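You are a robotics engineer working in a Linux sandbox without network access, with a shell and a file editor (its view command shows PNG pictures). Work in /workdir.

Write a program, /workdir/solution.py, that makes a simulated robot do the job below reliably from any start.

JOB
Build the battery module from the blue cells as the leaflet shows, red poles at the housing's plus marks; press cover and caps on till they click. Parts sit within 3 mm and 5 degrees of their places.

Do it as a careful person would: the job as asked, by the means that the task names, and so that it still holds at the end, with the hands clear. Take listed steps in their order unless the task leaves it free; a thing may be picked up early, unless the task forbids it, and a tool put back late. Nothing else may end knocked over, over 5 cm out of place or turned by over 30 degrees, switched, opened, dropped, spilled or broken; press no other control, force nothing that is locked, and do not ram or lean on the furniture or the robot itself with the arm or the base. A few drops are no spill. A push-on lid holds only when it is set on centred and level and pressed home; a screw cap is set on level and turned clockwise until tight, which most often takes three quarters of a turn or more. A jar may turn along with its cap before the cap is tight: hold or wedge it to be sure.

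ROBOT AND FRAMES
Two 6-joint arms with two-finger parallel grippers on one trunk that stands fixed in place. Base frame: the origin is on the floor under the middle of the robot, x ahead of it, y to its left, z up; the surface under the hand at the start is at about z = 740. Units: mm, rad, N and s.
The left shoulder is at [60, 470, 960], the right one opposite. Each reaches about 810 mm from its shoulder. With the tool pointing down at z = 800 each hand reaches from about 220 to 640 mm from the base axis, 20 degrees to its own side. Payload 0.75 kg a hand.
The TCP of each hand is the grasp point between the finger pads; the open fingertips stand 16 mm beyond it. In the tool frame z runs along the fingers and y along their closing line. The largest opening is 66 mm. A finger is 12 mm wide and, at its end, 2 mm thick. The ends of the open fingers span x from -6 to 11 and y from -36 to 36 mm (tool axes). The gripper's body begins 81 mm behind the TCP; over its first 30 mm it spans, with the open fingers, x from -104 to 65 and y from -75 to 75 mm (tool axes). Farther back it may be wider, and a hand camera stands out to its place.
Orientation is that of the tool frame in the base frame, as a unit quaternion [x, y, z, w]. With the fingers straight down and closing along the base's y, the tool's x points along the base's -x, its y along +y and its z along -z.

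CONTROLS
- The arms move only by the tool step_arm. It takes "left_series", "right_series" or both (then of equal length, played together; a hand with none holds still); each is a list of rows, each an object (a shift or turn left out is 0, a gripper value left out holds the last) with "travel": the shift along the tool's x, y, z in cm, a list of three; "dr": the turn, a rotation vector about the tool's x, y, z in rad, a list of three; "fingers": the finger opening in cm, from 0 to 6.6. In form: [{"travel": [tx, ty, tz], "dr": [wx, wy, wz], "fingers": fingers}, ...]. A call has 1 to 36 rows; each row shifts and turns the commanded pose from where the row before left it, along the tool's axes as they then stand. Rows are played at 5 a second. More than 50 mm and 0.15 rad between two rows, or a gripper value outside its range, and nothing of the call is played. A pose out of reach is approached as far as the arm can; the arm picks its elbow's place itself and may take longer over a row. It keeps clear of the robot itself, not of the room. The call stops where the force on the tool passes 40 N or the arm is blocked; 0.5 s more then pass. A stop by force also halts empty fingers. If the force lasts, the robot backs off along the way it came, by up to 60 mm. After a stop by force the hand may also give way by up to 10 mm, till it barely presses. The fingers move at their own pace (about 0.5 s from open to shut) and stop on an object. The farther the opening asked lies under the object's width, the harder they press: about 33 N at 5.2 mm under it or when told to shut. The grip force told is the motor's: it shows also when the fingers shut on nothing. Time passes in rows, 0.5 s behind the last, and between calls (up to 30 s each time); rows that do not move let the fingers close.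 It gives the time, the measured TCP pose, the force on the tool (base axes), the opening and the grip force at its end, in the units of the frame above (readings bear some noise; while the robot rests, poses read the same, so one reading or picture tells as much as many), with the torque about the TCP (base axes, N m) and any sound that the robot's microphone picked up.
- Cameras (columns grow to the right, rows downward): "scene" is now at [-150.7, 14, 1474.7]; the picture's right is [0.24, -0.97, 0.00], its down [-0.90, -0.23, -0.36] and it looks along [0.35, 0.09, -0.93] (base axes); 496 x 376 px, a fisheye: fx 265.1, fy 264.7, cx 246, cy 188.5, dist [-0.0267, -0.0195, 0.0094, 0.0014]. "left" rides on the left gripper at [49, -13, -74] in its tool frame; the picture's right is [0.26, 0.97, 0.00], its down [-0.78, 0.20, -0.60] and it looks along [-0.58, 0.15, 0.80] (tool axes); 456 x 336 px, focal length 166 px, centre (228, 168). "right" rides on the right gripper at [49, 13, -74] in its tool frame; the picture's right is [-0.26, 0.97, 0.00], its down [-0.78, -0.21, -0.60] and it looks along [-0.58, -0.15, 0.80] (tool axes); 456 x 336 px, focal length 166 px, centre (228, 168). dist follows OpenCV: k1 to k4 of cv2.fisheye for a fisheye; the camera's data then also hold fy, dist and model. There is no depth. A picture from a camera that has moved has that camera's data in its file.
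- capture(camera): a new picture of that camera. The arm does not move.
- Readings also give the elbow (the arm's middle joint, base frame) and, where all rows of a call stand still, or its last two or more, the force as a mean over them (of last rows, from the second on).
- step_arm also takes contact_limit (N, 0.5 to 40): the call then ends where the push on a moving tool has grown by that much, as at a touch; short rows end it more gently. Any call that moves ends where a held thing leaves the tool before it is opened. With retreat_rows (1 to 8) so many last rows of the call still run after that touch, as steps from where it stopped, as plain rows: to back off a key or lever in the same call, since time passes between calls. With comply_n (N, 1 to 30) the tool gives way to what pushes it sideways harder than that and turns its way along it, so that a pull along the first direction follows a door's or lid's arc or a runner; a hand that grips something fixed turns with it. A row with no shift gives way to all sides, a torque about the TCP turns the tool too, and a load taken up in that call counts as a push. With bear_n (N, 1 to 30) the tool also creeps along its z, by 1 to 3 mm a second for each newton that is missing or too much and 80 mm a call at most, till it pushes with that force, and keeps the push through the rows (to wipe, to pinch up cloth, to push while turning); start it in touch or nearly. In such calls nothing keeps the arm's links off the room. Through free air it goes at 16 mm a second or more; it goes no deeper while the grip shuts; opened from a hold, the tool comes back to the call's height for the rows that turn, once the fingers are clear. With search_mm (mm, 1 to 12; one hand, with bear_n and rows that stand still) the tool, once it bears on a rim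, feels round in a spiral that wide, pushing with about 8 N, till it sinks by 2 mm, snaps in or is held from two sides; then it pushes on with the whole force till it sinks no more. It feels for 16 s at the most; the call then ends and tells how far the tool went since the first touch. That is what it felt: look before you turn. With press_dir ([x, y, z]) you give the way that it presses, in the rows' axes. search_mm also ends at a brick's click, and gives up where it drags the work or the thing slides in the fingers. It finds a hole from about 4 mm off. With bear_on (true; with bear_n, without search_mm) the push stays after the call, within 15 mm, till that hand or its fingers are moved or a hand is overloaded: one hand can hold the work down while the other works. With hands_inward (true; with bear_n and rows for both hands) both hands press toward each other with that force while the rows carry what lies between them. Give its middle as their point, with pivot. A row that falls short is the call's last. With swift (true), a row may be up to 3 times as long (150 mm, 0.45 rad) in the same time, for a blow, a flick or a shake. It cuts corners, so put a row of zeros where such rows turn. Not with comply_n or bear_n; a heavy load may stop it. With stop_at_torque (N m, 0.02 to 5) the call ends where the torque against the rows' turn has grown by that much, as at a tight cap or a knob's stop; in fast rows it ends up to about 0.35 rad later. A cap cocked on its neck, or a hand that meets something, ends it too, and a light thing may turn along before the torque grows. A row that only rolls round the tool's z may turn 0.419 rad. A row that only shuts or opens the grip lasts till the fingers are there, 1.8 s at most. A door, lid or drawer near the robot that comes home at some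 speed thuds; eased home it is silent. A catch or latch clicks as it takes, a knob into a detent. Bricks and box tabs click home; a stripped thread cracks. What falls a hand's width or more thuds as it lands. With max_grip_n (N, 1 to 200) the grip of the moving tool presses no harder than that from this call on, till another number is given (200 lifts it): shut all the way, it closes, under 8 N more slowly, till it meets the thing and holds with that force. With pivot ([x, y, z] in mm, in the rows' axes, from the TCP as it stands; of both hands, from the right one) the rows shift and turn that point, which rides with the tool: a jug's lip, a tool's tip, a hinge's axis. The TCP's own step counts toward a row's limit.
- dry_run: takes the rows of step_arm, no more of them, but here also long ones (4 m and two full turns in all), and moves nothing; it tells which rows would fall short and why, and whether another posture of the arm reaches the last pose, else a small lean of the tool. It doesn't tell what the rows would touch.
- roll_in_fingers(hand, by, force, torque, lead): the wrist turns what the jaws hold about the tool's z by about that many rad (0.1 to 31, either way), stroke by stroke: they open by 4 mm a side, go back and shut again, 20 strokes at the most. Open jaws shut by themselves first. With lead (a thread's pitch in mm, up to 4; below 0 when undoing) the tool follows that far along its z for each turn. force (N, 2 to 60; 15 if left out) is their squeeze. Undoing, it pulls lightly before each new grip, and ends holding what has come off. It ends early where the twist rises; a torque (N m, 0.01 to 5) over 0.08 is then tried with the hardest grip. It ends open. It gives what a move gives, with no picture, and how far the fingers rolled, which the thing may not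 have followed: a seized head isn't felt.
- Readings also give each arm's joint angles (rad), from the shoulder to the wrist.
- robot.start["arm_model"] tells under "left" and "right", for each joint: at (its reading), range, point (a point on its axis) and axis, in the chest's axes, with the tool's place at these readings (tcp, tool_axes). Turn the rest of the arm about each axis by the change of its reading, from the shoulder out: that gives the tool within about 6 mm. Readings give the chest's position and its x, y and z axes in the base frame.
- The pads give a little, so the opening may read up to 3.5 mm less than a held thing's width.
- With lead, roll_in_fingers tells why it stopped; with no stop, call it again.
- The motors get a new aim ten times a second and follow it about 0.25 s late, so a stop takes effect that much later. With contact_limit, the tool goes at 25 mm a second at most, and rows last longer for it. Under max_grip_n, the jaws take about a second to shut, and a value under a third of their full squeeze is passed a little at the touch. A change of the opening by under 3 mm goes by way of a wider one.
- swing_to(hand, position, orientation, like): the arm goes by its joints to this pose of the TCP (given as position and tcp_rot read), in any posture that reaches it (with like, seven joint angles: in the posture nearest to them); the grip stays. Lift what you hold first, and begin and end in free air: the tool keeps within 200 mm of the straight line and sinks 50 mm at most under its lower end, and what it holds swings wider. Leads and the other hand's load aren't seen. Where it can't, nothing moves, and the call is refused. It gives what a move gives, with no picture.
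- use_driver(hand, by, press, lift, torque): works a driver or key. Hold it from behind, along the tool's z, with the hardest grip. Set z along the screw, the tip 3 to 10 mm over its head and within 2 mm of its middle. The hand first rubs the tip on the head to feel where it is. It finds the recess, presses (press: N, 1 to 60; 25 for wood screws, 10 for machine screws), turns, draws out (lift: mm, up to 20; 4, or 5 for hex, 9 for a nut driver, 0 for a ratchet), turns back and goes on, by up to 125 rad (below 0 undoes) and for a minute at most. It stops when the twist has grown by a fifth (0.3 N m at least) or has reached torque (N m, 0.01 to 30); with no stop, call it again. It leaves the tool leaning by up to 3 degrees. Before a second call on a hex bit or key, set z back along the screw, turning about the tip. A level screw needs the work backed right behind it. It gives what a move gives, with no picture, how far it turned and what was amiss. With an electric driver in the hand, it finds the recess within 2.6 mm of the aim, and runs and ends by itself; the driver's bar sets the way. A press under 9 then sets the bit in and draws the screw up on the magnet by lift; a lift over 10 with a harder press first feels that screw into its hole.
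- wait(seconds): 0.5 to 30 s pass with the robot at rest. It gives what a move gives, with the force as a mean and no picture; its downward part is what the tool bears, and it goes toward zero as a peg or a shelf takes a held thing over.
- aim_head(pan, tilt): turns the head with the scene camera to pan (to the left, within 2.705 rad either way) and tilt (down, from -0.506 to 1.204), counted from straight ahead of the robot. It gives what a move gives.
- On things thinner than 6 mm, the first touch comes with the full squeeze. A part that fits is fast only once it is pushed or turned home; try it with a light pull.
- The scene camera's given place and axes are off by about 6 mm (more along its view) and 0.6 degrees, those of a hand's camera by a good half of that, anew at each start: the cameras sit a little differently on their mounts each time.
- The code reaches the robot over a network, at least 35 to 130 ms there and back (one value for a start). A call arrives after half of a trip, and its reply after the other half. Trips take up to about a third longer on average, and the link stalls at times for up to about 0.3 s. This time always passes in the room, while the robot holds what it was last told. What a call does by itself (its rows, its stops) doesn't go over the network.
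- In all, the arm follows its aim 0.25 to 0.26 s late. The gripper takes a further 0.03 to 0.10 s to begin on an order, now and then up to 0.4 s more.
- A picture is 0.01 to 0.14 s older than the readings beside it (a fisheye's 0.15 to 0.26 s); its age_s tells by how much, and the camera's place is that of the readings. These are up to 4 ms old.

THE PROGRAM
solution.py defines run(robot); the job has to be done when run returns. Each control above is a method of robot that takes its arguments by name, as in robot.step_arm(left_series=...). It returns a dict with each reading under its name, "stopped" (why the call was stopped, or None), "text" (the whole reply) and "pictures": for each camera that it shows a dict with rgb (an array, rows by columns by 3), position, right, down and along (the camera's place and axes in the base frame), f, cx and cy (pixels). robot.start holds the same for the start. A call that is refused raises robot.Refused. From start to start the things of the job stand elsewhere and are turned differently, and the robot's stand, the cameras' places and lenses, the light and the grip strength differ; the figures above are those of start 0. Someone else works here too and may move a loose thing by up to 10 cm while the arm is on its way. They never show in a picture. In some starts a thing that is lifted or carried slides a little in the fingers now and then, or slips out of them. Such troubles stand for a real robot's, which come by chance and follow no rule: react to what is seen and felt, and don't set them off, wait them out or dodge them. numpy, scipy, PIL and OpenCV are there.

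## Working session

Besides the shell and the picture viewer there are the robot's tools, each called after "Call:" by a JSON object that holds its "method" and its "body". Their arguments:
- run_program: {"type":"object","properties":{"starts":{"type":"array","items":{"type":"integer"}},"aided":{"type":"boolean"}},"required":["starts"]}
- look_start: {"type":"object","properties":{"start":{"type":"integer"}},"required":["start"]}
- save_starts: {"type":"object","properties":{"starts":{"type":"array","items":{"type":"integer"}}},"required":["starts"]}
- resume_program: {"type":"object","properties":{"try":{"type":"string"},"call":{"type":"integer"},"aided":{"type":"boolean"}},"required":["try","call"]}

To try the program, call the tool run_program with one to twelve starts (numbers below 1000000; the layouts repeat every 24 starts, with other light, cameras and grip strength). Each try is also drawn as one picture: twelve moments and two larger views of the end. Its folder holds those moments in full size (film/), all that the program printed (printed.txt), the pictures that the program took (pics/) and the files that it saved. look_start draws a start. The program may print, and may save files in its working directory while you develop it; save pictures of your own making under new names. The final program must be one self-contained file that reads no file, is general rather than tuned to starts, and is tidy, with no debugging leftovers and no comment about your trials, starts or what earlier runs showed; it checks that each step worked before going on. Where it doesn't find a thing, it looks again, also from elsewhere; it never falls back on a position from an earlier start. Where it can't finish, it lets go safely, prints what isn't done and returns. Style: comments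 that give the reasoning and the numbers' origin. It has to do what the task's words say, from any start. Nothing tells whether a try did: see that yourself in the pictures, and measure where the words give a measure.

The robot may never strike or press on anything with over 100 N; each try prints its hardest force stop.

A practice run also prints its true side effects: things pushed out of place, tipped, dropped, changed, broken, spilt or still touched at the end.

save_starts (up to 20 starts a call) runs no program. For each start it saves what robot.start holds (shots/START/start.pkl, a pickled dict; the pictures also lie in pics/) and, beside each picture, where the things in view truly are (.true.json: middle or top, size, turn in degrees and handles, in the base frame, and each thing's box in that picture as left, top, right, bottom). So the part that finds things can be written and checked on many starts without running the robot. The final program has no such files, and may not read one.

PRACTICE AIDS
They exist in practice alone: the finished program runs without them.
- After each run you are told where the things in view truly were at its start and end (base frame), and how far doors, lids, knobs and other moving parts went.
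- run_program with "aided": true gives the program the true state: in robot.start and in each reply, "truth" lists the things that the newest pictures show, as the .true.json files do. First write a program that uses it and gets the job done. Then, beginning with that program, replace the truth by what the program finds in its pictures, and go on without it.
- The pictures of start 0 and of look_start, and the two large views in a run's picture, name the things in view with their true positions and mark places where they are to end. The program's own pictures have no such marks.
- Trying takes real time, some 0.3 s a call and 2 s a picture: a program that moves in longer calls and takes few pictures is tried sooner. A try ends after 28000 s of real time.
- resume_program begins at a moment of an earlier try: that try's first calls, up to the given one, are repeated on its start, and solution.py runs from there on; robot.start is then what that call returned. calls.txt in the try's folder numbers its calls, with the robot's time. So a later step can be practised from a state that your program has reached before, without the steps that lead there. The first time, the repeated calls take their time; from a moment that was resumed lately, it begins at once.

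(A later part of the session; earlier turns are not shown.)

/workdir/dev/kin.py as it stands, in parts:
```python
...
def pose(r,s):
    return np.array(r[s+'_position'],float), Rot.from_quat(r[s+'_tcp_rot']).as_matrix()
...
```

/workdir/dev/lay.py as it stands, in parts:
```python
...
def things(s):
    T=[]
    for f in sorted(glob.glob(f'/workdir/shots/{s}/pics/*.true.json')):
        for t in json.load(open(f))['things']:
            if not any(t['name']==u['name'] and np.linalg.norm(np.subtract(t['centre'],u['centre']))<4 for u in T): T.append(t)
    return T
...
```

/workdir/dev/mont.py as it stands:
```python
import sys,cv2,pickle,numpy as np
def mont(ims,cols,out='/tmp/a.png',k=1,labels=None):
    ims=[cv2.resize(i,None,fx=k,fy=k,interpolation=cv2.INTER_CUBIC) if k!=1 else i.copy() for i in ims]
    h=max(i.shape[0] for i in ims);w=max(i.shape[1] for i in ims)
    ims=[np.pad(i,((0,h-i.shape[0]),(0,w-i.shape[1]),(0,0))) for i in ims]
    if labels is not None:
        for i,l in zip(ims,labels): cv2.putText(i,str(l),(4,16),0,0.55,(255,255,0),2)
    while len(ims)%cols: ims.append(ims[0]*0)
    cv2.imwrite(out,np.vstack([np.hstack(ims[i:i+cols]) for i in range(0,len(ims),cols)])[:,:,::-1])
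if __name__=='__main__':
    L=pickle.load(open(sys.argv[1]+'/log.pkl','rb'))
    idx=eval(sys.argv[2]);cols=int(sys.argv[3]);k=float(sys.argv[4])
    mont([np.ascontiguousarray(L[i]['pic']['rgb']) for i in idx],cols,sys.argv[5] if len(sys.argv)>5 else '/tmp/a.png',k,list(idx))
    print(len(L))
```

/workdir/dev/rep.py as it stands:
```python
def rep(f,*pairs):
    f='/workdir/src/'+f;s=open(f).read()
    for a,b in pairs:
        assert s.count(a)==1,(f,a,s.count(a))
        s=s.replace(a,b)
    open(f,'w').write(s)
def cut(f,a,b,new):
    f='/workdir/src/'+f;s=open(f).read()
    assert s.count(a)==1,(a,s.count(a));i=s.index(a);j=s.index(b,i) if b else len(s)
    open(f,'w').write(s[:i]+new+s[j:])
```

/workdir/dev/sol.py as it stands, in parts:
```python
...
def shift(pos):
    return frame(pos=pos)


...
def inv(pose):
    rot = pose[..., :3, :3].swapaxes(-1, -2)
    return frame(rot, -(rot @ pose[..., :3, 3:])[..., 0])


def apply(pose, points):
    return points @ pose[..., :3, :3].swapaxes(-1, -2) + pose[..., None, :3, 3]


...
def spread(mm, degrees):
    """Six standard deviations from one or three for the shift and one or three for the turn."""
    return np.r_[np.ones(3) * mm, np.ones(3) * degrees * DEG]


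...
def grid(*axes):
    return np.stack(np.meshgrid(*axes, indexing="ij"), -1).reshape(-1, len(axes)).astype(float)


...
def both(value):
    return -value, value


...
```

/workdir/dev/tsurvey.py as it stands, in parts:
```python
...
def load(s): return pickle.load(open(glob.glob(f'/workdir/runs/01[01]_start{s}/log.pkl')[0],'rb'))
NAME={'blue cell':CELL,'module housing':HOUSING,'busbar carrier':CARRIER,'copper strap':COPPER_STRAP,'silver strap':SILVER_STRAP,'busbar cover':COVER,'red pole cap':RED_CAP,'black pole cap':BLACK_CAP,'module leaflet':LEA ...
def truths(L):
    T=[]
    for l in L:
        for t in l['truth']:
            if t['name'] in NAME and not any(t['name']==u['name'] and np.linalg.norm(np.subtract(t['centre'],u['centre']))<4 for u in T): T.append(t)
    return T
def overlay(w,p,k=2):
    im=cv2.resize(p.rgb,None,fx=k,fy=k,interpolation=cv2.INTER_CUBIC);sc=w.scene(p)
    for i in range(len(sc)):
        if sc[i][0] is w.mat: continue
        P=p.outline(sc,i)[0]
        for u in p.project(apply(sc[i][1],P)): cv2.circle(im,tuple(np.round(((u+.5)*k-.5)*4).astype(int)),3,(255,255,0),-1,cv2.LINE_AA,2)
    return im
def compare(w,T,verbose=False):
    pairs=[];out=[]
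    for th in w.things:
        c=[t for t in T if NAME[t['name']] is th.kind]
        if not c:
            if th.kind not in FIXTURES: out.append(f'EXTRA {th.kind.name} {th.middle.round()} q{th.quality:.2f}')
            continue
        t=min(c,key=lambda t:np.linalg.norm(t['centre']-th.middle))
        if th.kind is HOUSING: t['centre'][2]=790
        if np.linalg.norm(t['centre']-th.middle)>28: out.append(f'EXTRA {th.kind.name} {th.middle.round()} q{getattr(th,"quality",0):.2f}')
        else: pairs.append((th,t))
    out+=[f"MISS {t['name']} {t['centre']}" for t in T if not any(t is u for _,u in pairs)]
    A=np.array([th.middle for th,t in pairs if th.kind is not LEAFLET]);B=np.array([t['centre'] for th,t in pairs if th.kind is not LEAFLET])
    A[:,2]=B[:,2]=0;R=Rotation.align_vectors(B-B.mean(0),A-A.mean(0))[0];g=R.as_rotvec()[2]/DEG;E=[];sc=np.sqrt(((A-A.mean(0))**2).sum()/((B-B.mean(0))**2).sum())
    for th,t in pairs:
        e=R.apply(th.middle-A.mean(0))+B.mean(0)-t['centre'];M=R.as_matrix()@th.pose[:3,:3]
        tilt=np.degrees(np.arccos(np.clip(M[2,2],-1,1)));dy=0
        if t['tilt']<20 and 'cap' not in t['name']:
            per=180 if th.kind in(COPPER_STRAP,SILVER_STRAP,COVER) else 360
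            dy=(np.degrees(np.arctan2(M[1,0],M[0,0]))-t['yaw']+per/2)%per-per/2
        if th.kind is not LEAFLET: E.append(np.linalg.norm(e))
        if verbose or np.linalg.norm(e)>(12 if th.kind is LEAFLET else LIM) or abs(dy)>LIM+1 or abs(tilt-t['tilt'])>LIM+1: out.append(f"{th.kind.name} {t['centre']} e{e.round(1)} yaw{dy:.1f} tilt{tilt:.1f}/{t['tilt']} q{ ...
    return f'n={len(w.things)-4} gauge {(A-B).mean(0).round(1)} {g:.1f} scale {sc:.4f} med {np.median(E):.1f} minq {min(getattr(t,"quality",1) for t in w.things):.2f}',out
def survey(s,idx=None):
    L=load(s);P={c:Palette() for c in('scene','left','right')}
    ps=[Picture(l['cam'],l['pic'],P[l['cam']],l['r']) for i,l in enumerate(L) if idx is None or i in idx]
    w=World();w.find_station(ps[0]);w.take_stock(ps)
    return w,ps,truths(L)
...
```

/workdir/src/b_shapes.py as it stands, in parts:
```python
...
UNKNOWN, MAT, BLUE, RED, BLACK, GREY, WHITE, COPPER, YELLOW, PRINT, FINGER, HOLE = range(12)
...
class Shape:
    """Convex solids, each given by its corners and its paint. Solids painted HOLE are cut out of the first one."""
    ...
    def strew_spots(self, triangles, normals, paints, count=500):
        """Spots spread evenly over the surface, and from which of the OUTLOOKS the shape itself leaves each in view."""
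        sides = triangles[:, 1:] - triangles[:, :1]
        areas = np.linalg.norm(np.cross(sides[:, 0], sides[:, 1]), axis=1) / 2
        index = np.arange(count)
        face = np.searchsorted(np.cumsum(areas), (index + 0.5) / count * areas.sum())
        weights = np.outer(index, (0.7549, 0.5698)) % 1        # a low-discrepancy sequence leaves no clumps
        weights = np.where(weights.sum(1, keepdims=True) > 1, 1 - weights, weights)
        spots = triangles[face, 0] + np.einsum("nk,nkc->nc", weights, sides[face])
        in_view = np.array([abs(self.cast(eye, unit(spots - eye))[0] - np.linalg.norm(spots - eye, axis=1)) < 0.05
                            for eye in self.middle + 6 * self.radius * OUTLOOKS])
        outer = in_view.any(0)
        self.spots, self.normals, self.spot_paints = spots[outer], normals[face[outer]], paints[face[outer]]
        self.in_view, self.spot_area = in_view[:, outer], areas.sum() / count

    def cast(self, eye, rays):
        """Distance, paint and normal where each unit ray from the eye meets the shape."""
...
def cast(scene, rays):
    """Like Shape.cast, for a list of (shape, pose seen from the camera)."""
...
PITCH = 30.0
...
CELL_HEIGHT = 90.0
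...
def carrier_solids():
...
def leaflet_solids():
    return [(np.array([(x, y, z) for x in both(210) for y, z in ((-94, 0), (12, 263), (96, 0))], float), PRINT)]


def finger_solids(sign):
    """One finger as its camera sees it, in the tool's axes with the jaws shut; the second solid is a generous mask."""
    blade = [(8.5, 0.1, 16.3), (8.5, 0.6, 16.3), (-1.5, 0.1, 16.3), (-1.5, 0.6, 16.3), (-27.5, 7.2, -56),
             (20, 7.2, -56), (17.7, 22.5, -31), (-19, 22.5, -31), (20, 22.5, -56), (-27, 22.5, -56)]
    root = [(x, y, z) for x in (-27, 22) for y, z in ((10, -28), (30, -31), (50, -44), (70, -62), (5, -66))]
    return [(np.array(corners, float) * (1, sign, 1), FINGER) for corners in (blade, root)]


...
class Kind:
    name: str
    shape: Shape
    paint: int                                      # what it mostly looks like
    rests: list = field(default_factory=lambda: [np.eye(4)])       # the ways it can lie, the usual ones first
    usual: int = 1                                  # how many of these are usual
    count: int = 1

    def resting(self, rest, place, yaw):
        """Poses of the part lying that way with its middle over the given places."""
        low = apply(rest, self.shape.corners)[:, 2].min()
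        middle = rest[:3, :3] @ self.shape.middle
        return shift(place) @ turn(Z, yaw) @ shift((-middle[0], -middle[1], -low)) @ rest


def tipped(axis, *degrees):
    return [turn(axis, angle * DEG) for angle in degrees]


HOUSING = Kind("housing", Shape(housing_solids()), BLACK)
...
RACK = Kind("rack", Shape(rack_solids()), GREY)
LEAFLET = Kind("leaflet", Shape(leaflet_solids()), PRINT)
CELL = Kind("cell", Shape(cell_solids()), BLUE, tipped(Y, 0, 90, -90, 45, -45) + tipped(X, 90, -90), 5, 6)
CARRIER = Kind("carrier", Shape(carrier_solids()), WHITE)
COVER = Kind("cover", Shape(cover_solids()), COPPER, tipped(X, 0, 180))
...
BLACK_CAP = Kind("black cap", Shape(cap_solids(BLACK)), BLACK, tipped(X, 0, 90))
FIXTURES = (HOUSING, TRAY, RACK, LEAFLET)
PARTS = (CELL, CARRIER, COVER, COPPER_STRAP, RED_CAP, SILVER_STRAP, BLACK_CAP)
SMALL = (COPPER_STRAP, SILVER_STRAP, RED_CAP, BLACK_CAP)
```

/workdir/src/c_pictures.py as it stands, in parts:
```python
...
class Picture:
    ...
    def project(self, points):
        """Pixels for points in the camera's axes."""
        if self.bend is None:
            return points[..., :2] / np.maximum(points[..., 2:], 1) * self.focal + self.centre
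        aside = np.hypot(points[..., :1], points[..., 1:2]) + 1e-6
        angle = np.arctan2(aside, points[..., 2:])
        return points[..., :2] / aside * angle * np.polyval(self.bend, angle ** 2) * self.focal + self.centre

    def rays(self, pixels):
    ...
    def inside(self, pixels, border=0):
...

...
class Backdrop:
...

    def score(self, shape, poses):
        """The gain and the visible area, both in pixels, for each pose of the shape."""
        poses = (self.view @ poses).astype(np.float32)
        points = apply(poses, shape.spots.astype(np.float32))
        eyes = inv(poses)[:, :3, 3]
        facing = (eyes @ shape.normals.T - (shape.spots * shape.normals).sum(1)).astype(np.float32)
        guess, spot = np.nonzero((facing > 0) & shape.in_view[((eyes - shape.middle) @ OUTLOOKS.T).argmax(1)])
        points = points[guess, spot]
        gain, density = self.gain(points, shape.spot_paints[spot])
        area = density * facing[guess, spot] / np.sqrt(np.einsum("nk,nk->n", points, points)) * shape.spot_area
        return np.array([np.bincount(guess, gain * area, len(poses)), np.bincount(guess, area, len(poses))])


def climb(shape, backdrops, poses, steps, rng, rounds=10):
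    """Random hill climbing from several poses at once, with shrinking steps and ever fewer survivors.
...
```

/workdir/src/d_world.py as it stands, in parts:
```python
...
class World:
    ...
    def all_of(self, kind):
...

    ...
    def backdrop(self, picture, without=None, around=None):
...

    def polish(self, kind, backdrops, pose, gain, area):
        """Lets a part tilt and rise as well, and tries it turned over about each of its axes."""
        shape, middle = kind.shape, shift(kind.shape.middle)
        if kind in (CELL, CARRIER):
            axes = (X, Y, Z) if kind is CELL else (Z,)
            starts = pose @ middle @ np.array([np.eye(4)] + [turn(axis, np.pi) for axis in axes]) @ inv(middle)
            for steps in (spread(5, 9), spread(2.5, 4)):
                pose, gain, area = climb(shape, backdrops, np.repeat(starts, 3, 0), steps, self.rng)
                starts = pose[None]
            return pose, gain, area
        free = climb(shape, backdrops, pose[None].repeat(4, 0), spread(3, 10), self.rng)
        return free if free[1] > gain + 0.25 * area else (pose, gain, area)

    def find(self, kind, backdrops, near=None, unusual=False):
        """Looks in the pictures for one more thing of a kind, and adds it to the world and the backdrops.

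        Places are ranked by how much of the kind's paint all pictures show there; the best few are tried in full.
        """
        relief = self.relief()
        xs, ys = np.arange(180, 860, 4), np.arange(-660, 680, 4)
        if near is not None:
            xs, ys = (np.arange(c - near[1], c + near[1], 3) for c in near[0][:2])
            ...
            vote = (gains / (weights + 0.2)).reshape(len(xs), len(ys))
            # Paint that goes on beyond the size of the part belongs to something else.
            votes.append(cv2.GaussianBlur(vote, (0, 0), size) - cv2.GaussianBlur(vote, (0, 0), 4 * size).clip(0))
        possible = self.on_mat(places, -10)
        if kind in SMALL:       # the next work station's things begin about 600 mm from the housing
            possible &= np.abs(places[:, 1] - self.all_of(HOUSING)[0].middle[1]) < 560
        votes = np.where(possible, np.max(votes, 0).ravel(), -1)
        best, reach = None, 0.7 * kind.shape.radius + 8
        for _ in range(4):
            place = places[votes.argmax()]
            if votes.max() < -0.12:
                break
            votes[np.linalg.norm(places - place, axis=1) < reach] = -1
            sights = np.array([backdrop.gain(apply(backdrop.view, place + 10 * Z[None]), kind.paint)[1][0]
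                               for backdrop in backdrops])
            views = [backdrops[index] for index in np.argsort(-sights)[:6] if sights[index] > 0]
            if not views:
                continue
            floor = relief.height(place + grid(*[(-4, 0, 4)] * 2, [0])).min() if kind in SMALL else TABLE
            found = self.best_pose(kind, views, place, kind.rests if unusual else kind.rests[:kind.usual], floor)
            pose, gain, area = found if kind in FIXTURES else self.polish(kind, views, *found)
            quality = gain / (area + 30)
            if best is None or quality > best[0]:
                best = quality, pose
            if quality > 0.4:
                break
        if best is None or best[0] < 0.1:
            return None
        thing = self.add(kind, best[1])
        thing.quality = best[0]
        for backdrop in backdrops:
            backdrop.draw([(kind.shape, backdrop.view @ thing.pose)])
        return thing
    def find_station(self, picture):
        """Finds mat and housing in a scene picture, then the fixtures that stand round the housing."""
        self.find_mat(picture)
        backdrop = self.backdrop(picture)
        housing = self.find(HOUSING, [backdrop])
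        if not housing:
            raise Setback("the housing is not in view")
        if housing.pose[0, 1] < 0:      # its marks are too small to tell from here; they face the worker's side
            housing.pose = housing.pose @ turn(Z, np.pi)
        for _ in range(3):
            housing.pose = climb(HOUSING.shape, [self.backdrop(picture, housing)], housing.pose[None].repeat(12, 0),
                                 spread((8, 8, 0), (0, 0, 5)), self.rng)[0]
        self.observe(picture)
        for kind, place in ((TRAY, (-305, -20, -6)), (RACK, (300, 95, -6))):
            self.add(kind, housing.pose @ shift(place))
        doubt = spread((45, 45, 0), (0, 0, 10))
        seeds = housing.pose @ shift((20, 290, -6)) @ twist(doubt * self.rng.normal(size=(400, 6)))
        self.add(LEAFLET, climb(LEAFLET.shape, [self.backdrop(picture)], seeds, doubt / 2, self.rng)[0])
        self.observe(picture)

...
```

```bash
cd /workdir/dev; cat > tleaf.py <<'E'
from tsurvey import *
ys=np.arange(-20,60,2);zs=np.arange(250,290,2);S=0
for s in (49,53,56,58):
    w,ps,T=survey(s);lf=w.things[3];t=[t for t in T if t['name']=='module leaflet'][0];print(t)
    for p in ps:
        g=cv2.GaussianBlur(np.log(p.rgb.astype(np.float32).mean(2)+20),(0,0),1);G=np.hypot(cv2.Sobel(g,-1,1,0),cv2.Sobel(g,-1,0,1))
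        P=grid(ys,zs,np.linspace(-200,200,40))[:,[2,0,1]];Q=apply(inv(p.pose)@lf.pose,P);u=p.project(Q);ok=p.inside(u,3)&(Q[:,2]>20)
        v=G[np.clip(u[:,1]+.5,0,p.size[1]-1).astype(int),np.clip(u[:,0]+.5,0,p.size[0]-1).astype(int)]
        v=np.minimum(v,.5).reshape(len(ys),len(zs),-1);ok=ok.reshape(v.shape).all((0,1))
        if ok.sum()>5:
            m=v[...,ok].mean(2);S=S+(m-m.mean())*(5 if p.camera=='scene' else 1)
i=np.argsort(-S.ravel())[:8];print([(int(ys[k//len(zs)]),int(zs[k%len(zs)]),round(float(S.ravel()[k]),2)) for k in i])
mont([overlay(w,ps[i]) for i in (0,3,4,5,12,13)],3,k=.65)
E
export OMP_NUM_THREADS=1; python3 tleaf.py
```

```text
Traceback (most recent call last):
  File "/workdir/dev/tleaf.py", line 4, in <module>
    w,ps,T=survey(s);lf=w.things[3];t=[t for t in T if t['name']=='module leaflet'][0];print(t)
           ~~~~~~^^^
  File "/workdir/dev/tsurvey.py", line 48, in survey
    w=World();w.find_station(ps[0]);w.take_stock(ps)
                                    ~~~~~~~~~~~~^^^^
  File "/workdir/dev/sol.py", line 1001, in take_stock
    self.find_parts(pictures)
    ~~~~~~~~~~~~~~~^^^^^^^^^^
  File "/workdir/dev/sol.py", line 990, in find_parts
    while len(self.all_of(kind)) < kind.count and self.find(kind, backdrops, unusual=unusual):
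                                                  ~~~~~~~~~^^^^^^^^^^^^^^^^^^^^^^^^^^^^^^^^^^
  File "/workdir/dev/sol.py", line 951, in find
    found = self.best_pose(kind, views, place, kind.rests if unusual else kind.rests[:kind.usual], floor)
  File "/workdir/dev/sol.py", line 896, in best_pose
    found.append(climb(shape, backdrops, seeds, np.r_[0.6 * jitter, 0, 0, 12 * DEG], self.rng,
                 ~~~~~^^^^^^^^^^^^^^^^^^^^^^^^^^^^^^^^^^^^^^^^^^^^^^^^^^^^^^^^^^^^^^^^^^^^^^^^
  File "/workdir/dev/sol.py", line 583, in climb
    poses = poses[np.argsort(-score(poses)[0])[:survivors]]
                              ~~~~~^^^^^^^
  File "/workdir/dev/sol.py", line 579, in score
    return sum(backdrop.score(shape, guesses.reshape(-1, 4, 4)) for backdrop in backdrops)
  File "/workdir/dev/sol.py", line 579, in <genexpr>
    return sum(backdrop.score(shape, guesses.reshape(-1, 4, 4)) for backdrop in backdrops)
               ~~~~~~~~~~~~~~^^^^^^^^^^^^^^^^^^^^^^^^^^^^^^^^^^
  File "/workdir/dev/sol.py", line 568, in score
    gain, density = self.gain(points, shape.spot_paints[spot])
                    ~~~~~~~~~^^^^^^^^^^^^^^^^^^^^^^^^^^^^^^^^^
  File "/workdir/dev/sol.py", line 555, in gain
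    fit = self.fits[paints, index].astype(np.float32)
          ~~~~~~~~~^^^^^^^^^^^^^^^
IndexError: index 11 is out of bounds for axis 0 with size 11
```

View /tmp/a.png

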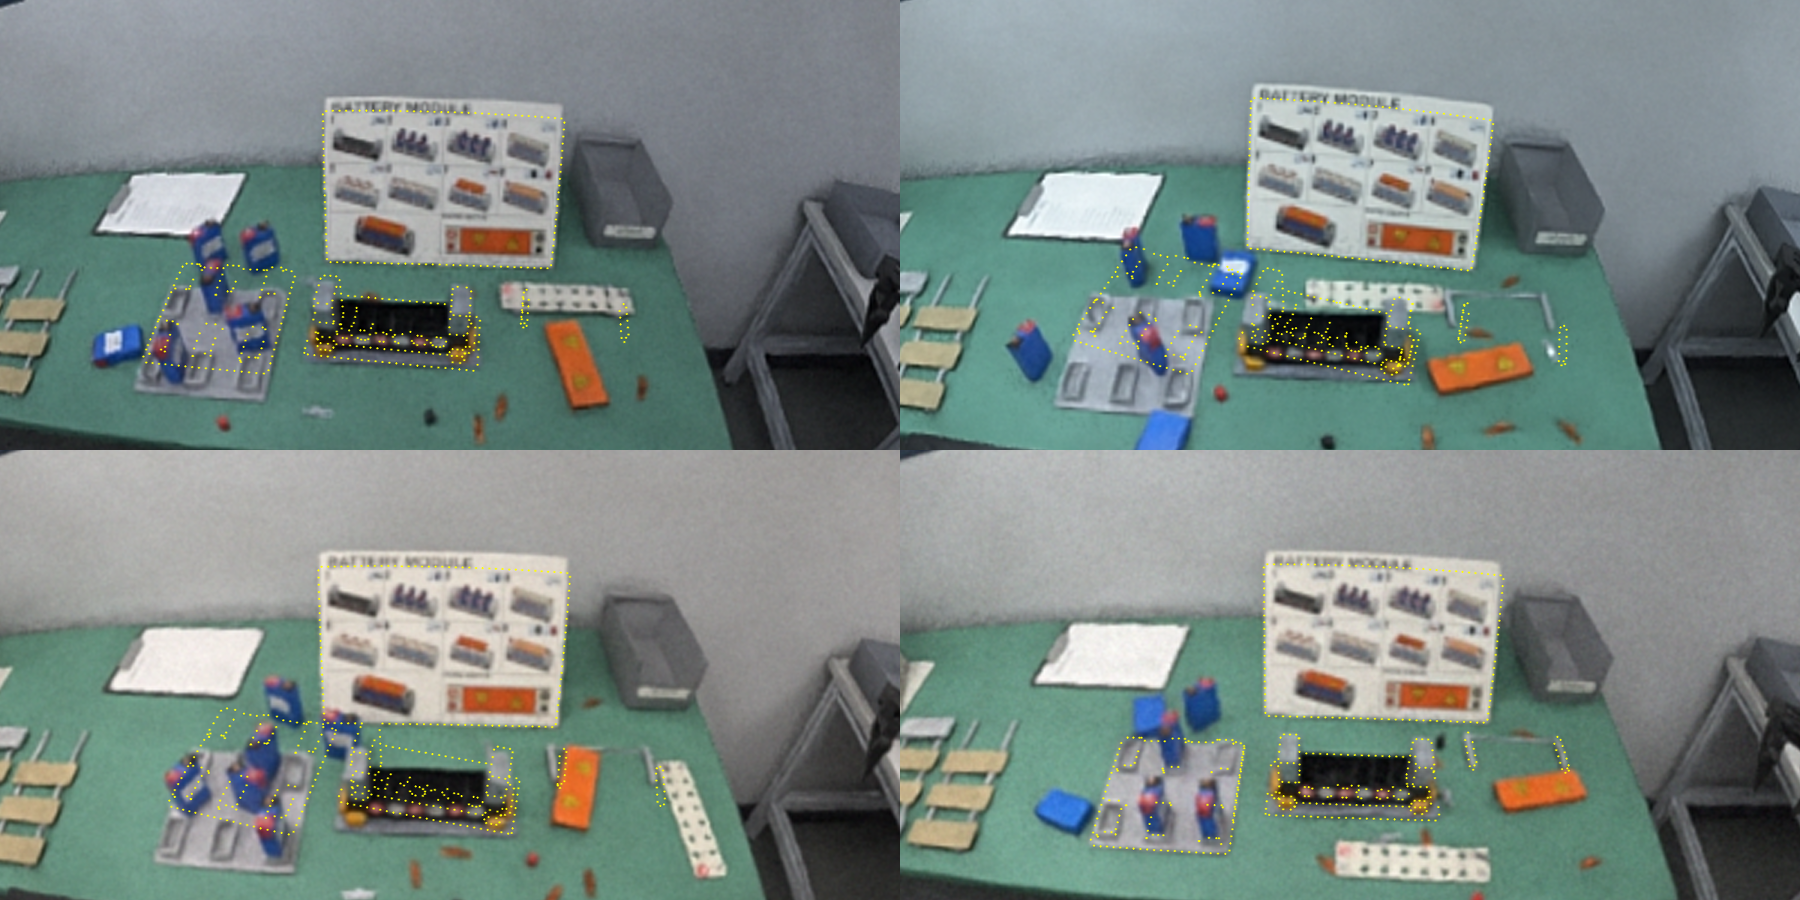

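```bash
cd /workdir/dev; python3 - <<'E'
from rep import *
rep('b_shapes.py',("outer = in_view.any(0)","outer = in_view.any(0) & (paints[face] != HOLE)"))
E
cd ..; cat src/*.py > dev/sol.py; cd dev; export OMP_NUM_THREADS=1; python3 tleaf.py
```

```text
{'name': 'module leaflet', 'centre': [757.0, -25.0, 873.0], 'size': [420.0, 193.0, 265.0], 'yaw': -90.0, 'tilt': 0, 'foot_top_z': [740.0, 1005.0]}
{'name': 'module leaflet', 'centre': [781.0, -131.0, 873.0], 'size': [420.0, 193.0, 265.0], 'yaw': -100.0, 'tilt': 0, 'foot_top_z': [740.0, 1005.0]}
{'name': 'module leaflet', 'centre': [798.0, 21.0, 873.0], 'size': [420.0, 193.0, 265.0], 'yaw': -93.0, 'tilt': 0, 'foot_top_z': [740.0, 1005.0]}
{'name': 'module leaflet', 'centre': [841.0, -72.0, 873.0], 'size': [420.0, 193.0, 265.0], 'yaw': -82.0, 'tilt': 0, 'foot_top_z': [740.0, 1005.0]}
[(54, 268, 6.9), (58, 268, 6.87), (56, 268, 6.86), (52, 268, 6.63), (58, 266, 6.55), (56, 266, 6.24), (50, 268, 6.07), (50, 270, 5.78)]
```

View /tmp/a.png

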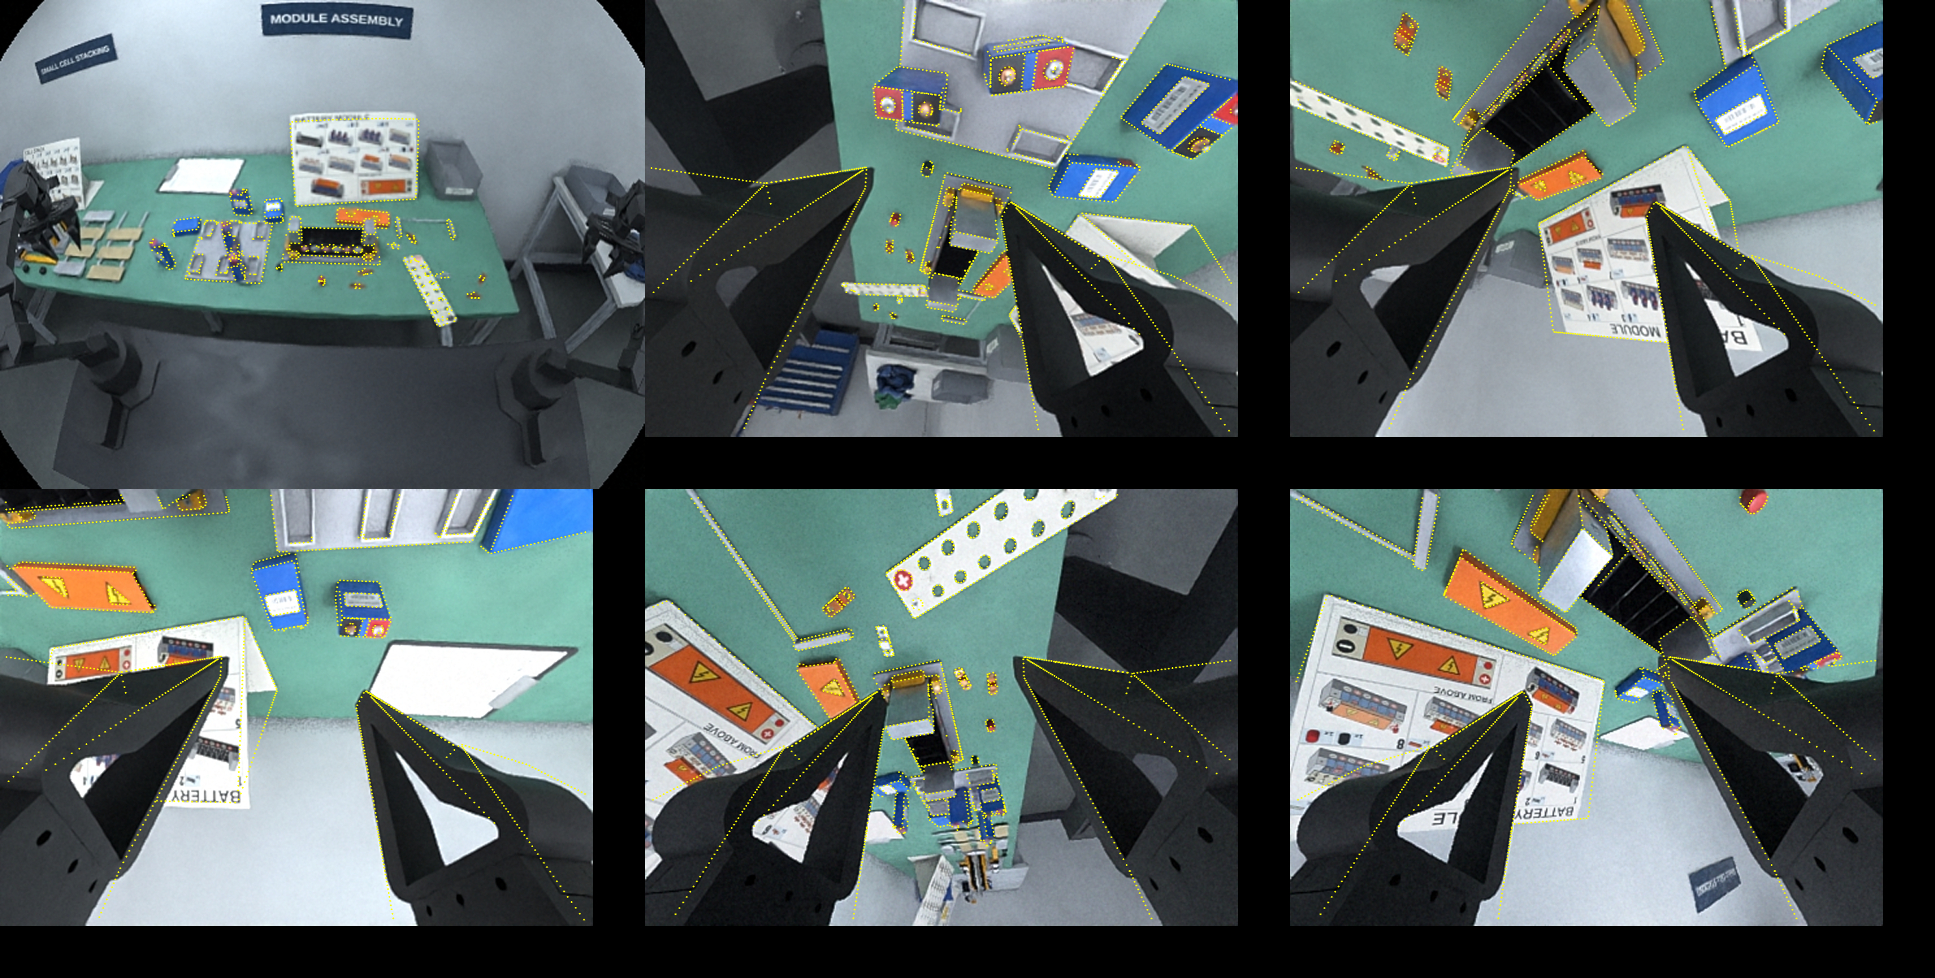

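```bash
cd /workdir/dev; python3 - <<'E'
from rep import *
rep('b_shapes.py',("((-94, 0), (12, 263), (96, 0))","((-94, 0), (54, 266), (96, 0))"))
E
cat > all.sh <<'E'
#!/bin/bash
# all.sh script : runs script on both halves of the layouts
cd /workdir; cat src/*.py > dev/sol.py; cd dev; export OMP_NUM_THREADS=1
python3 $1 "range(48,60)" > /tmp/o1 2>&1 & python3 $1 "range(60,72)" > /tmp/o2 2>&1; wait; cat /tmp/o1 /tmp/o2 | cut -c1-${2:-120}
E
chmod +x all.sh; ./all.sh tsurvey.py
```

```text
48 17s n=17 gauge [-1.9  5.1  0. ] -0.3 scale 0.9994 med 0.6 minq 0.38 
    EXTRA copper strap [458.   1. 766.] q0.38 
    MISS copper strap [291.0, 20.0, 745.0]
49 16s n=17 gauge [0.  4.2 0. ] -0.4 scale 1.0006 med 0.5 minq 0.46
50 16s n=17 gauge [0.7 5.3 0. ] -0.0 scale 1.0003 med 0.4 minq 0.47
51 19s n=17 gauge [-0.7  1.2  0. ] 0.1 scale 1.0013 med 0.6 minq 0.39
52 16s n=17 gauge [-6.5  4.8  0. ] -0.3 scale 1.0008 med 0.7 minq 0.51
53 16s n=17 gauge [-1.4  6.8  0. ] -0.3 scale 1.0003 med 0.5 minq 0.52
54 17s n=17 gauge [ 3.4 -3.5  0. ] 0.4 scale 0.9979 med 1.0 minq 0.38 
    EXTRA black cap [ 740. -395.  750.] q0.38 
    MISS black pole cap [382.0, -37.0, 750.0] 
    cell [283.0, 392.0, 753.0] e[10.6 -1.4 -0.3] yaw0.0 tilt91.9/90 q0.40
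55 17s n=17 gauge [10.7  2.8  0. ] -0.1 scale 1.0003 med 0.6 minq 0.36
56 15s n=17 gauge [-2.5 -5.1  0. ] 0.5 scale 1.0006 med 0.7 minq 0.52
57 16s n=17 gauge [0.3 0.8 0. ] 0.3 scale 1.0009 med 0.6 minq 0.42
58 16s n=17 gauge [-4.5  3.6  0. ] -0.2 scale 1.0017 med 0.8 minq 0.43
59 16s n=17 gauge [2.8 2.9 0. ] 0.1 scale 1.0011 med 0.6 minq 0.46
60 17s n=17 gauge [1.9 0.9 0. ] 0.3 scale 0.9991 med 0.7 minq 0.46
61 16s n=17 gauge [-2.7  0.2  0. ] -0.2 scale 1.0004 med 0.5 minq 0.51
62 17s n=17 gauge [3.2 2.  0. ] 0.3 scale 1.0005 med 0.6 minq 0.29
63 17s n=17 gauge [1.  6.5 0. ] -0.3 scale 1.0011 med 0.6 minq 0.40
64 15s n=17 gauge [8.  1.1 0. ] -0.1 scale 1.0009 med 0.6 minq 0.41
65 17s n=17 gauge [ 7.7 -0.4  0. ] -0.1 scale 0.9997 med 0.6 minq 0.29
66 17s n=17 gauge [-3.9  6.1  0. ] -0.1 scale 1.0013 med 0.5 minq 0.30
67 16s n=17 gauge [ 5.3 -3.4  0. ] 0.6 scale 0.9999 med 0.5 minq 0.46
68 15s n=17 gauge [4.7 5.3 0. ] -0.3 scale 1.0007 med 0.7 minq 0.45
69 19s n=17 gauge [ 7.6 10.   0. ] -0.5 scale 1.0005 med 0.5 minq 0.20
70 16s n=17 gauge [-1.4 -0.9  0. ] 0.2 scale 1.0006 med 0.8 minq 0.48 
    EXTRA carrier [ 313. -375.  750.] q0.82 
    EXTRA black cap [ 740. -435.  750.] q0.72 
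    MISS busbar carrier [312.0, -345.0, 749.0] 
    MISS black pole cap [299.0, -56.0, 750.0]
71 16s n=17 gauge [ 0.5 -6.8  0. ] 0.4 scale 1.0013 med 0.8 minq 0.21 
    EXTRA copper strap [458. -63. 768.] q0.21 
    MISS copper strap [359.0, -111.0, 745.0]
```

```bash
cd /workdir/dev; cat > t4.py <<'E'
from tsurvey import *
names={}
for s in range(48,72):
    for l in load(s):
        for t in l['truth']: names.setdefault(t['name'],t)
print([k for k in names]); print([v for k,v in names.items() if k not in NAME][:4])
ims=[]
def crop(w,ps,c,n=3,r=45):
    o=[]
    for p in sorted(ps[1:],key=lambda p:np.linalg.norm(p.pose[:3,3]-c)):
        u=p.project(apply(inv(p.pose),np.array([c],float)))[0]
        if p.inside(u,15) and apply(inv(p.pose),np.array([c],float))[0,2]>0 and len(o)<n:
            im=np.pad(overlay(w,p,3),((3*r,3*r),(3*r,3*r),(0,0)));x,y=(u*3).astype(int);o.append(im[y:y+6*r,x:x+6*r].copy())
    return o+[np.zeros((6*r,6*r,3),np.uint8)]*(n-len(o))
for s,cs in((54,[(283,392,753),(382,-37,750)]),(70,[(312,-345,750),(299,-56,750)]),(48,[(291,20,745)]),(71,[(359,-111,745)])):
    w,ps,T=survey(s)
    for c in cs: ims+=crop(w,ps,np.array(c))
    if s==70: B=[ps[i].rgb for i in (14,15,16)]
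mont(ims,6,'/tmp/a.png');mont(B,3,'/tmp/b.png',k=1.3)
E
export OMP_NUM_THREADS=1; python3 t4.py
```

```text
['blue cell', 'busbar carrier', 'copper strap', 'silver strap', 'busbar cover', 'red pole cap', 'black pole cap', 'module housing', 'module leaflet', 'parts bin', 'mica strip', 'clipboard', 'end block']
[{'name': 'parts bin', 'centre': [795.0, -340.0, 802.0], 'size': [150.0, 235.0, 125.0], 'yaw': -88.0, 'tilt': 0, 'foot_top_z': [740.0, 865.0], 'handles': [[681.0, -344.0, 805.0]]}, {'name': 'mica strip', 'centre': [290.0, 815.0, 751.0], 'size': [148.0, 52.0, 3.0], 'yaw': -89.0, 'tilt': 0, 'foot_top_z': [750.0, 753.0]}, {'name': 'clipboard', 'centre': [845.0, 470.0, 749.0], 'size': [228.0, 320.0, 18.0], 'yaw': -4.0, 'tilt': 0, 'foot_top_z': [740.0, 758.0]}, {'name': 'end block', 'centre': [340.0, 840.0, 756.0], 'size': [148.0, 52.0, 12.0], 'yaw': -90.0, 'tilt': 0, 'foot_top_z': [750.0, 762.0]}]
```

View /tmp/a.png

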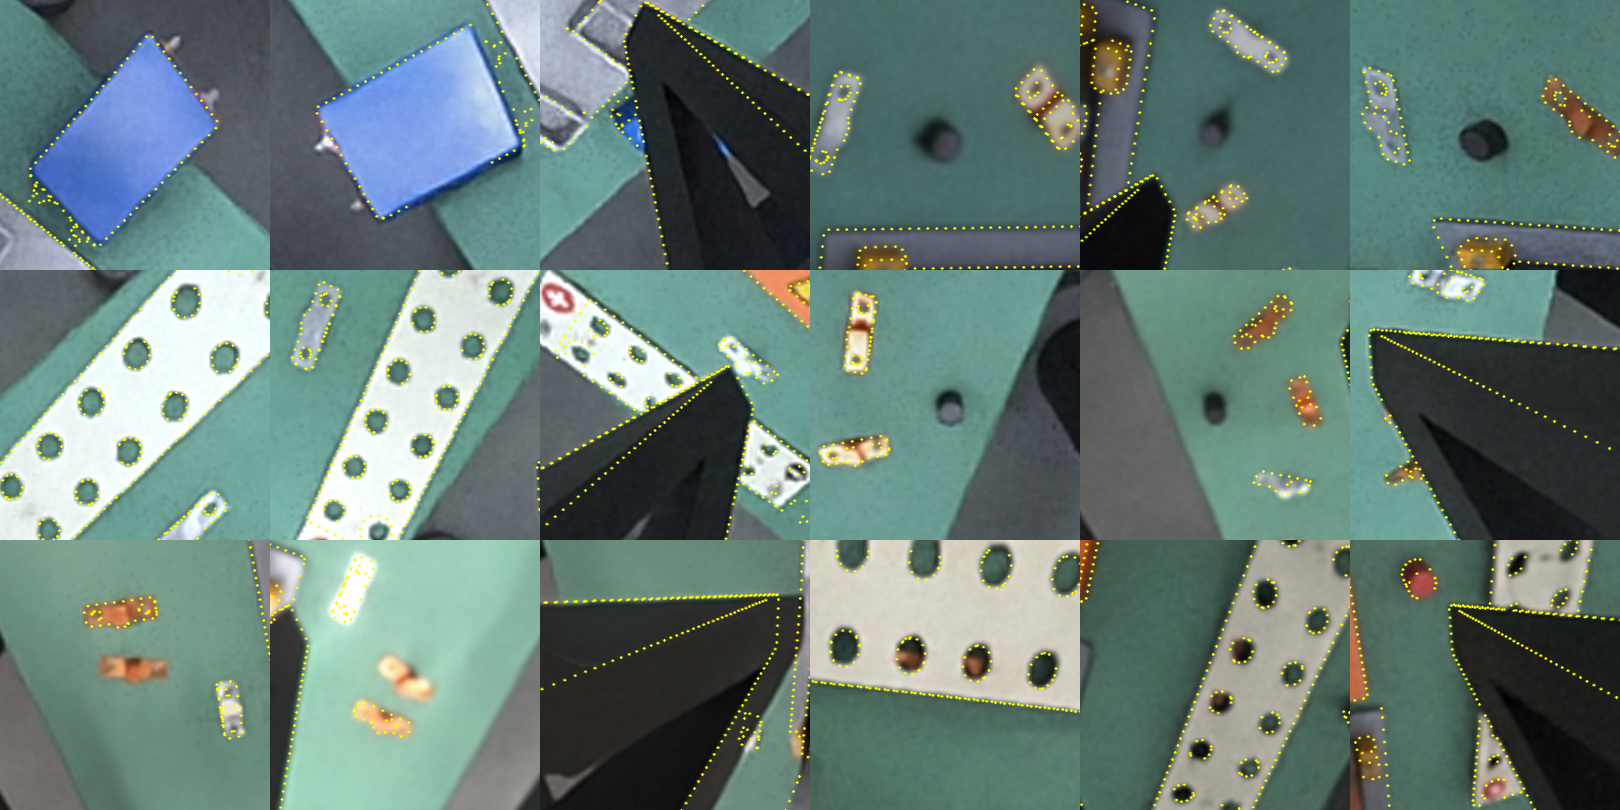

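View /tmp/b.png

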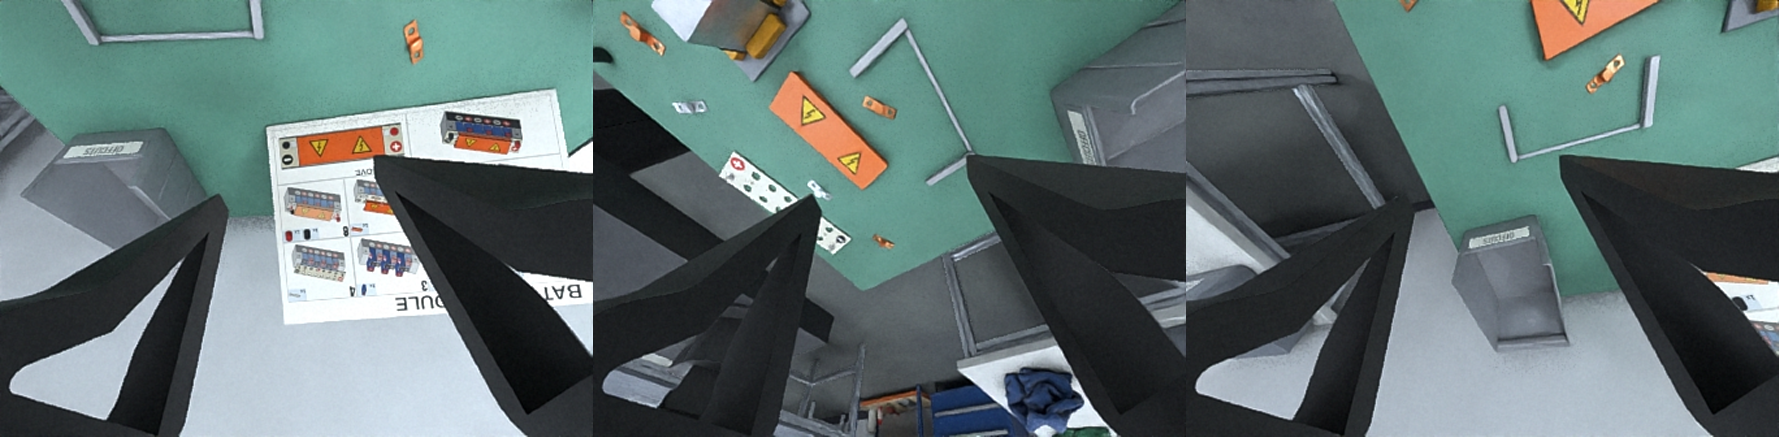

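```bash
cd /workdir/dev; cat > t4.py <<'E'
from tsurvey import *
for s in range(48,72):
    L=load(s);h=[t for t in truths(L) if t['name']=='module housing'][0]['centre'];o={}
    for l in L:
        for t in l['truth']:
            if t['name'] in('parts bin','clipboard'): o[t['name'][0]]=(int(h[1]-t['centre'][1]),int(t['centre'][0]-h[0]),int(t['yaw']))
    print(s,h[:2],o)
E
export OMP_NUM_THREADS=1; python3 t4.py | paste - -
```

```text
48 [435.0, 100.0] {'p': (440, 360, -88)}	49 [485.0, 50.0] {'p': (440, 360, -88)}
50 [485.0, -50.0] {'p': (440, 360, -88)}	51 [485.0, 150.0] {'p': (440, 360, -88)}
52 [435.0, 0.0] {'p': (440, 360, -88)}	53 [485.0, -50.0] {}
54 [485.0, 50.0] {'p': (440, 360, -88)}	55 [435.0, 0.0] {'p': (440, 360, -88)}
56 [485.0, 50.0] {'p': (440, 360, -88)}	57 [485.0, -50.0] {'c': (-520, 360, -4), 'p': (440, 360, -88)}
58 [535.0, 0.0] {'p': (440, 360, -88)}	59 [485.0, -50.0] {}
60 [485.0, -50.0] {'p': (440, 360, -88)}	61 [484.0, -1.0] {'p': (439, 361, -88)}
62 [435.0, 0.0] {'c': (-520, 360, -4), 'p': (440, 360, -88)}	63 [435.0, 100.0] {'p': (440, 360, -88)}
64 [435.0, 49.0] {'c': (-521, 360, -4), 'p': (439, 360, -88)}	65 [485.0, -50.0] {'c': (-520, 360, -4), 'p': (440, 360, -88)}
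66 [485.0, -50.0] {}	67 [485.0, -50.0] {'p': (440, 360, -88)}
68 [435.0, 100.0] {'c': (-520, 360, -4), 'p': (440, 360, -88)}	69 [485.0, 150.0] {'p': (440, 360, -88)}
70 [485.0, -51.0] {'p': (439, 360, -88)}	71 [485.0, 50.0] {'p': (440, 360, -88)}
```

```bash
cd /workdir/dev; cat > /tmp/e.py <<'E'
from rep import *
rep('b_shapes.py',('''def finger_solids''','''def bin_solids():
    profile = ((65, -98, 0), (75, -117, 45), (75, -117, 68), (75, -65, 125), (75, 117, 125), (68, 113, 0))
    return [(np.array([(sign * x, y, z) for x, y, z in profile for sign in both(1)], float), PRINT)]


def finger_solids'''),
('''CELL = Kind''','''BIN = Kind("bin", Shape(bin_solids()), PRINT)
CELL = Kind'''),("RACK, LEAFLET)","RACK, LEAFLET, BIN)"))
rep('d_world.py',("(RACK, (300, 95, -6))):","(RACK, (300, 95, -6)), (BIN, (440, 360, -6))):"))
rep('c_pictures.py',('''    def score(self, shape, poses):''','''    def exact_score(self, shape, pose):
        """Like score for one pose, but pixel by pixel, so that small details count as well."""
        depth, paint, _ = cast([(shape, self.view @ pose)], self.rays)
        hit = np.isfinite(depth)
        gain, density = self.gain(self.rays[hit] * depth[hit, None], paint[hit])
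        return np.array([gain @ (density > 0), (density > 0).sum()]) * self.stride ** 2

    def score(self, shape, poses):'''))
cut('d_world.py','    def polish','    def find(self','''    def polish(self, kind, backdrops, pose, gain, area):
        """Lets a part tilt and rise as well, and tries the poses that look almost the same."""
        shape = kind.shape
        if not kind.lookalikes:
            free = climb(shape, backdrops, pose[None].repeat(4, 0), spread(3, 10), self.rng)
            return free if free[1] > gain + 0.25 * area else (pose, gain, area)
        pose = climb(shape, backdrops, pose[None].repeat(12, 0), spread(5, 9), self.rng)[0]
        poses = [climb(shape, backdrops, (pose @ change)[None].repeat(3, 0), spread(2, 3), self.rng, 5)[0]
                 for change in kind.lookalikes]
        scores = np.array([sum(backdrop.exact_score(shape, pose) for backdrop in backdrops) for pose in poses])
        return poses[scores[:, 0].argmax()], *scores[scores[:, 0].argmax()]

''')
rep('b_shapes.py',('''    count: int = 1
''','''    count: int = 1
    lookalikes: list = ()                           # changes of pose that only small details give away
'''),
('''tipped(X, 90, -90), 5, 6)
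CARRIER = Kind("carrier", Shape(carrier_solids()), WHITE)''','''tipped(X, 90, -90), 5, 6,
            [shift(CELL_HEIGHT / 2 * Z) @ flip @ shift(-CELL_HEIGHT / 2 * Z)
             for flip in tipped(X, 0, 180) + tipped(Y, 180) + tipped(Z, 180)])
CARRIER = Kind("carrier", Shape(carrier_solids()), WHITE,
               lookalikes=[shift(x * X) @ flip for x in (0, -PITCH, PITCH) for flip in tipped(Z, 0, 180)])'''))
rep('d_world.py',('''< 560
''','''< 560
        if kind in SMALL and near is None:      # the housing's marks and clamps would pass for small parts
            possible &= (np.abs(apply(inv(self.all_of(HOUSING)[0].pose), places)[:, :2]) > (135, 50)).any(1)
'''),("for _ in range(4):\n            place","for _ in range(5):\n            place"),("if quality > 0.4:","if quality > 0.55:"))
E
PYTHONPATH=. python3 /tmp/e.py; sed -i 's/n={len(w.things)-4}/n={len(w.things)-5}/' tsurvey.py; ./all.sh tsurvey.py | sed 's/gauge.*scale//' | paste - - ; export OMP_NUM_THREADS=1; python3 tsurvey.py "[70]" "(0,14,15,16,13,12)" > /dev/null
```

```text
48 22s n=17  0.9993 med 0.7 minq 0.32 	    EXTRA black cap [776. 325. 750.] q0.60 
    MISS black pole cap [399.0, -89.0, 750.0]	49 21s n=17  1.0002 med 0.6 minq 0.38
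50 18s n=17  1.0003 med 0.4 minq 0.41	51 26s n=17  1.0015 med 0.7 minq 0.15
52 24s n=17  1.0010 med 0.8 minq 0.45	53 23s n=17  1.0004 med 0.5 minq 0.45
54 24s n=17  0.9995 med 0.7 minq 0.34	55 18s n=17  1.0006 med 0.7 minq 0.37
56 24s n=17  1.0007 med 0.7 minq 0.49	57 17s n=17  1.0009 med 0.6 minq 0.36
58 17s n=17  1.0018 med 1.0 minq 0.36 	    EXTRA black cap [308. -23. 750.] q0.71 
    MISS black pole cap [452.0, 145.0, 750.0]	59 19s n=17  1.0012 med 0.6 minq 0.47
60 24s n=17  0.9992 med 0.6 minq 0.44	61 18s n=17  1.0008 med 0.6 minq 0.36
62 31s n=17  1.0005 med 0.7 minq 0.30	63 18s n=17  1.0013 med 0.8 minq 0.29
64 26s n=17  1.0009 med 0.6 minq 0.34	65 20s n=17  1.0001 med 0.7 minq 0.24
66 24s n=17  1.0012 med 0.5 minq 0.21 	    EXTRA carrier [806. 440. 768.] q0.92 
    MISS busbar carrier [607.0, -336.0, 761.0]	67 24s n=17  1.0001 med 0.5 minq 0.36
68 20s n=17  1.0008 med 0.7 minq 0.40	69 27s n=17  1.0007 med 0.5 minq 0.11
70 17s n=17  1.0008 med 0.8 minq 0.35	71 19s n=17  1.0013 med 0.8 minq 0.19 
    EXTRA copper strap [870. 428. 745.] q0.19 	    MISS copper strap [359.0, -111.0, 745.0]
```

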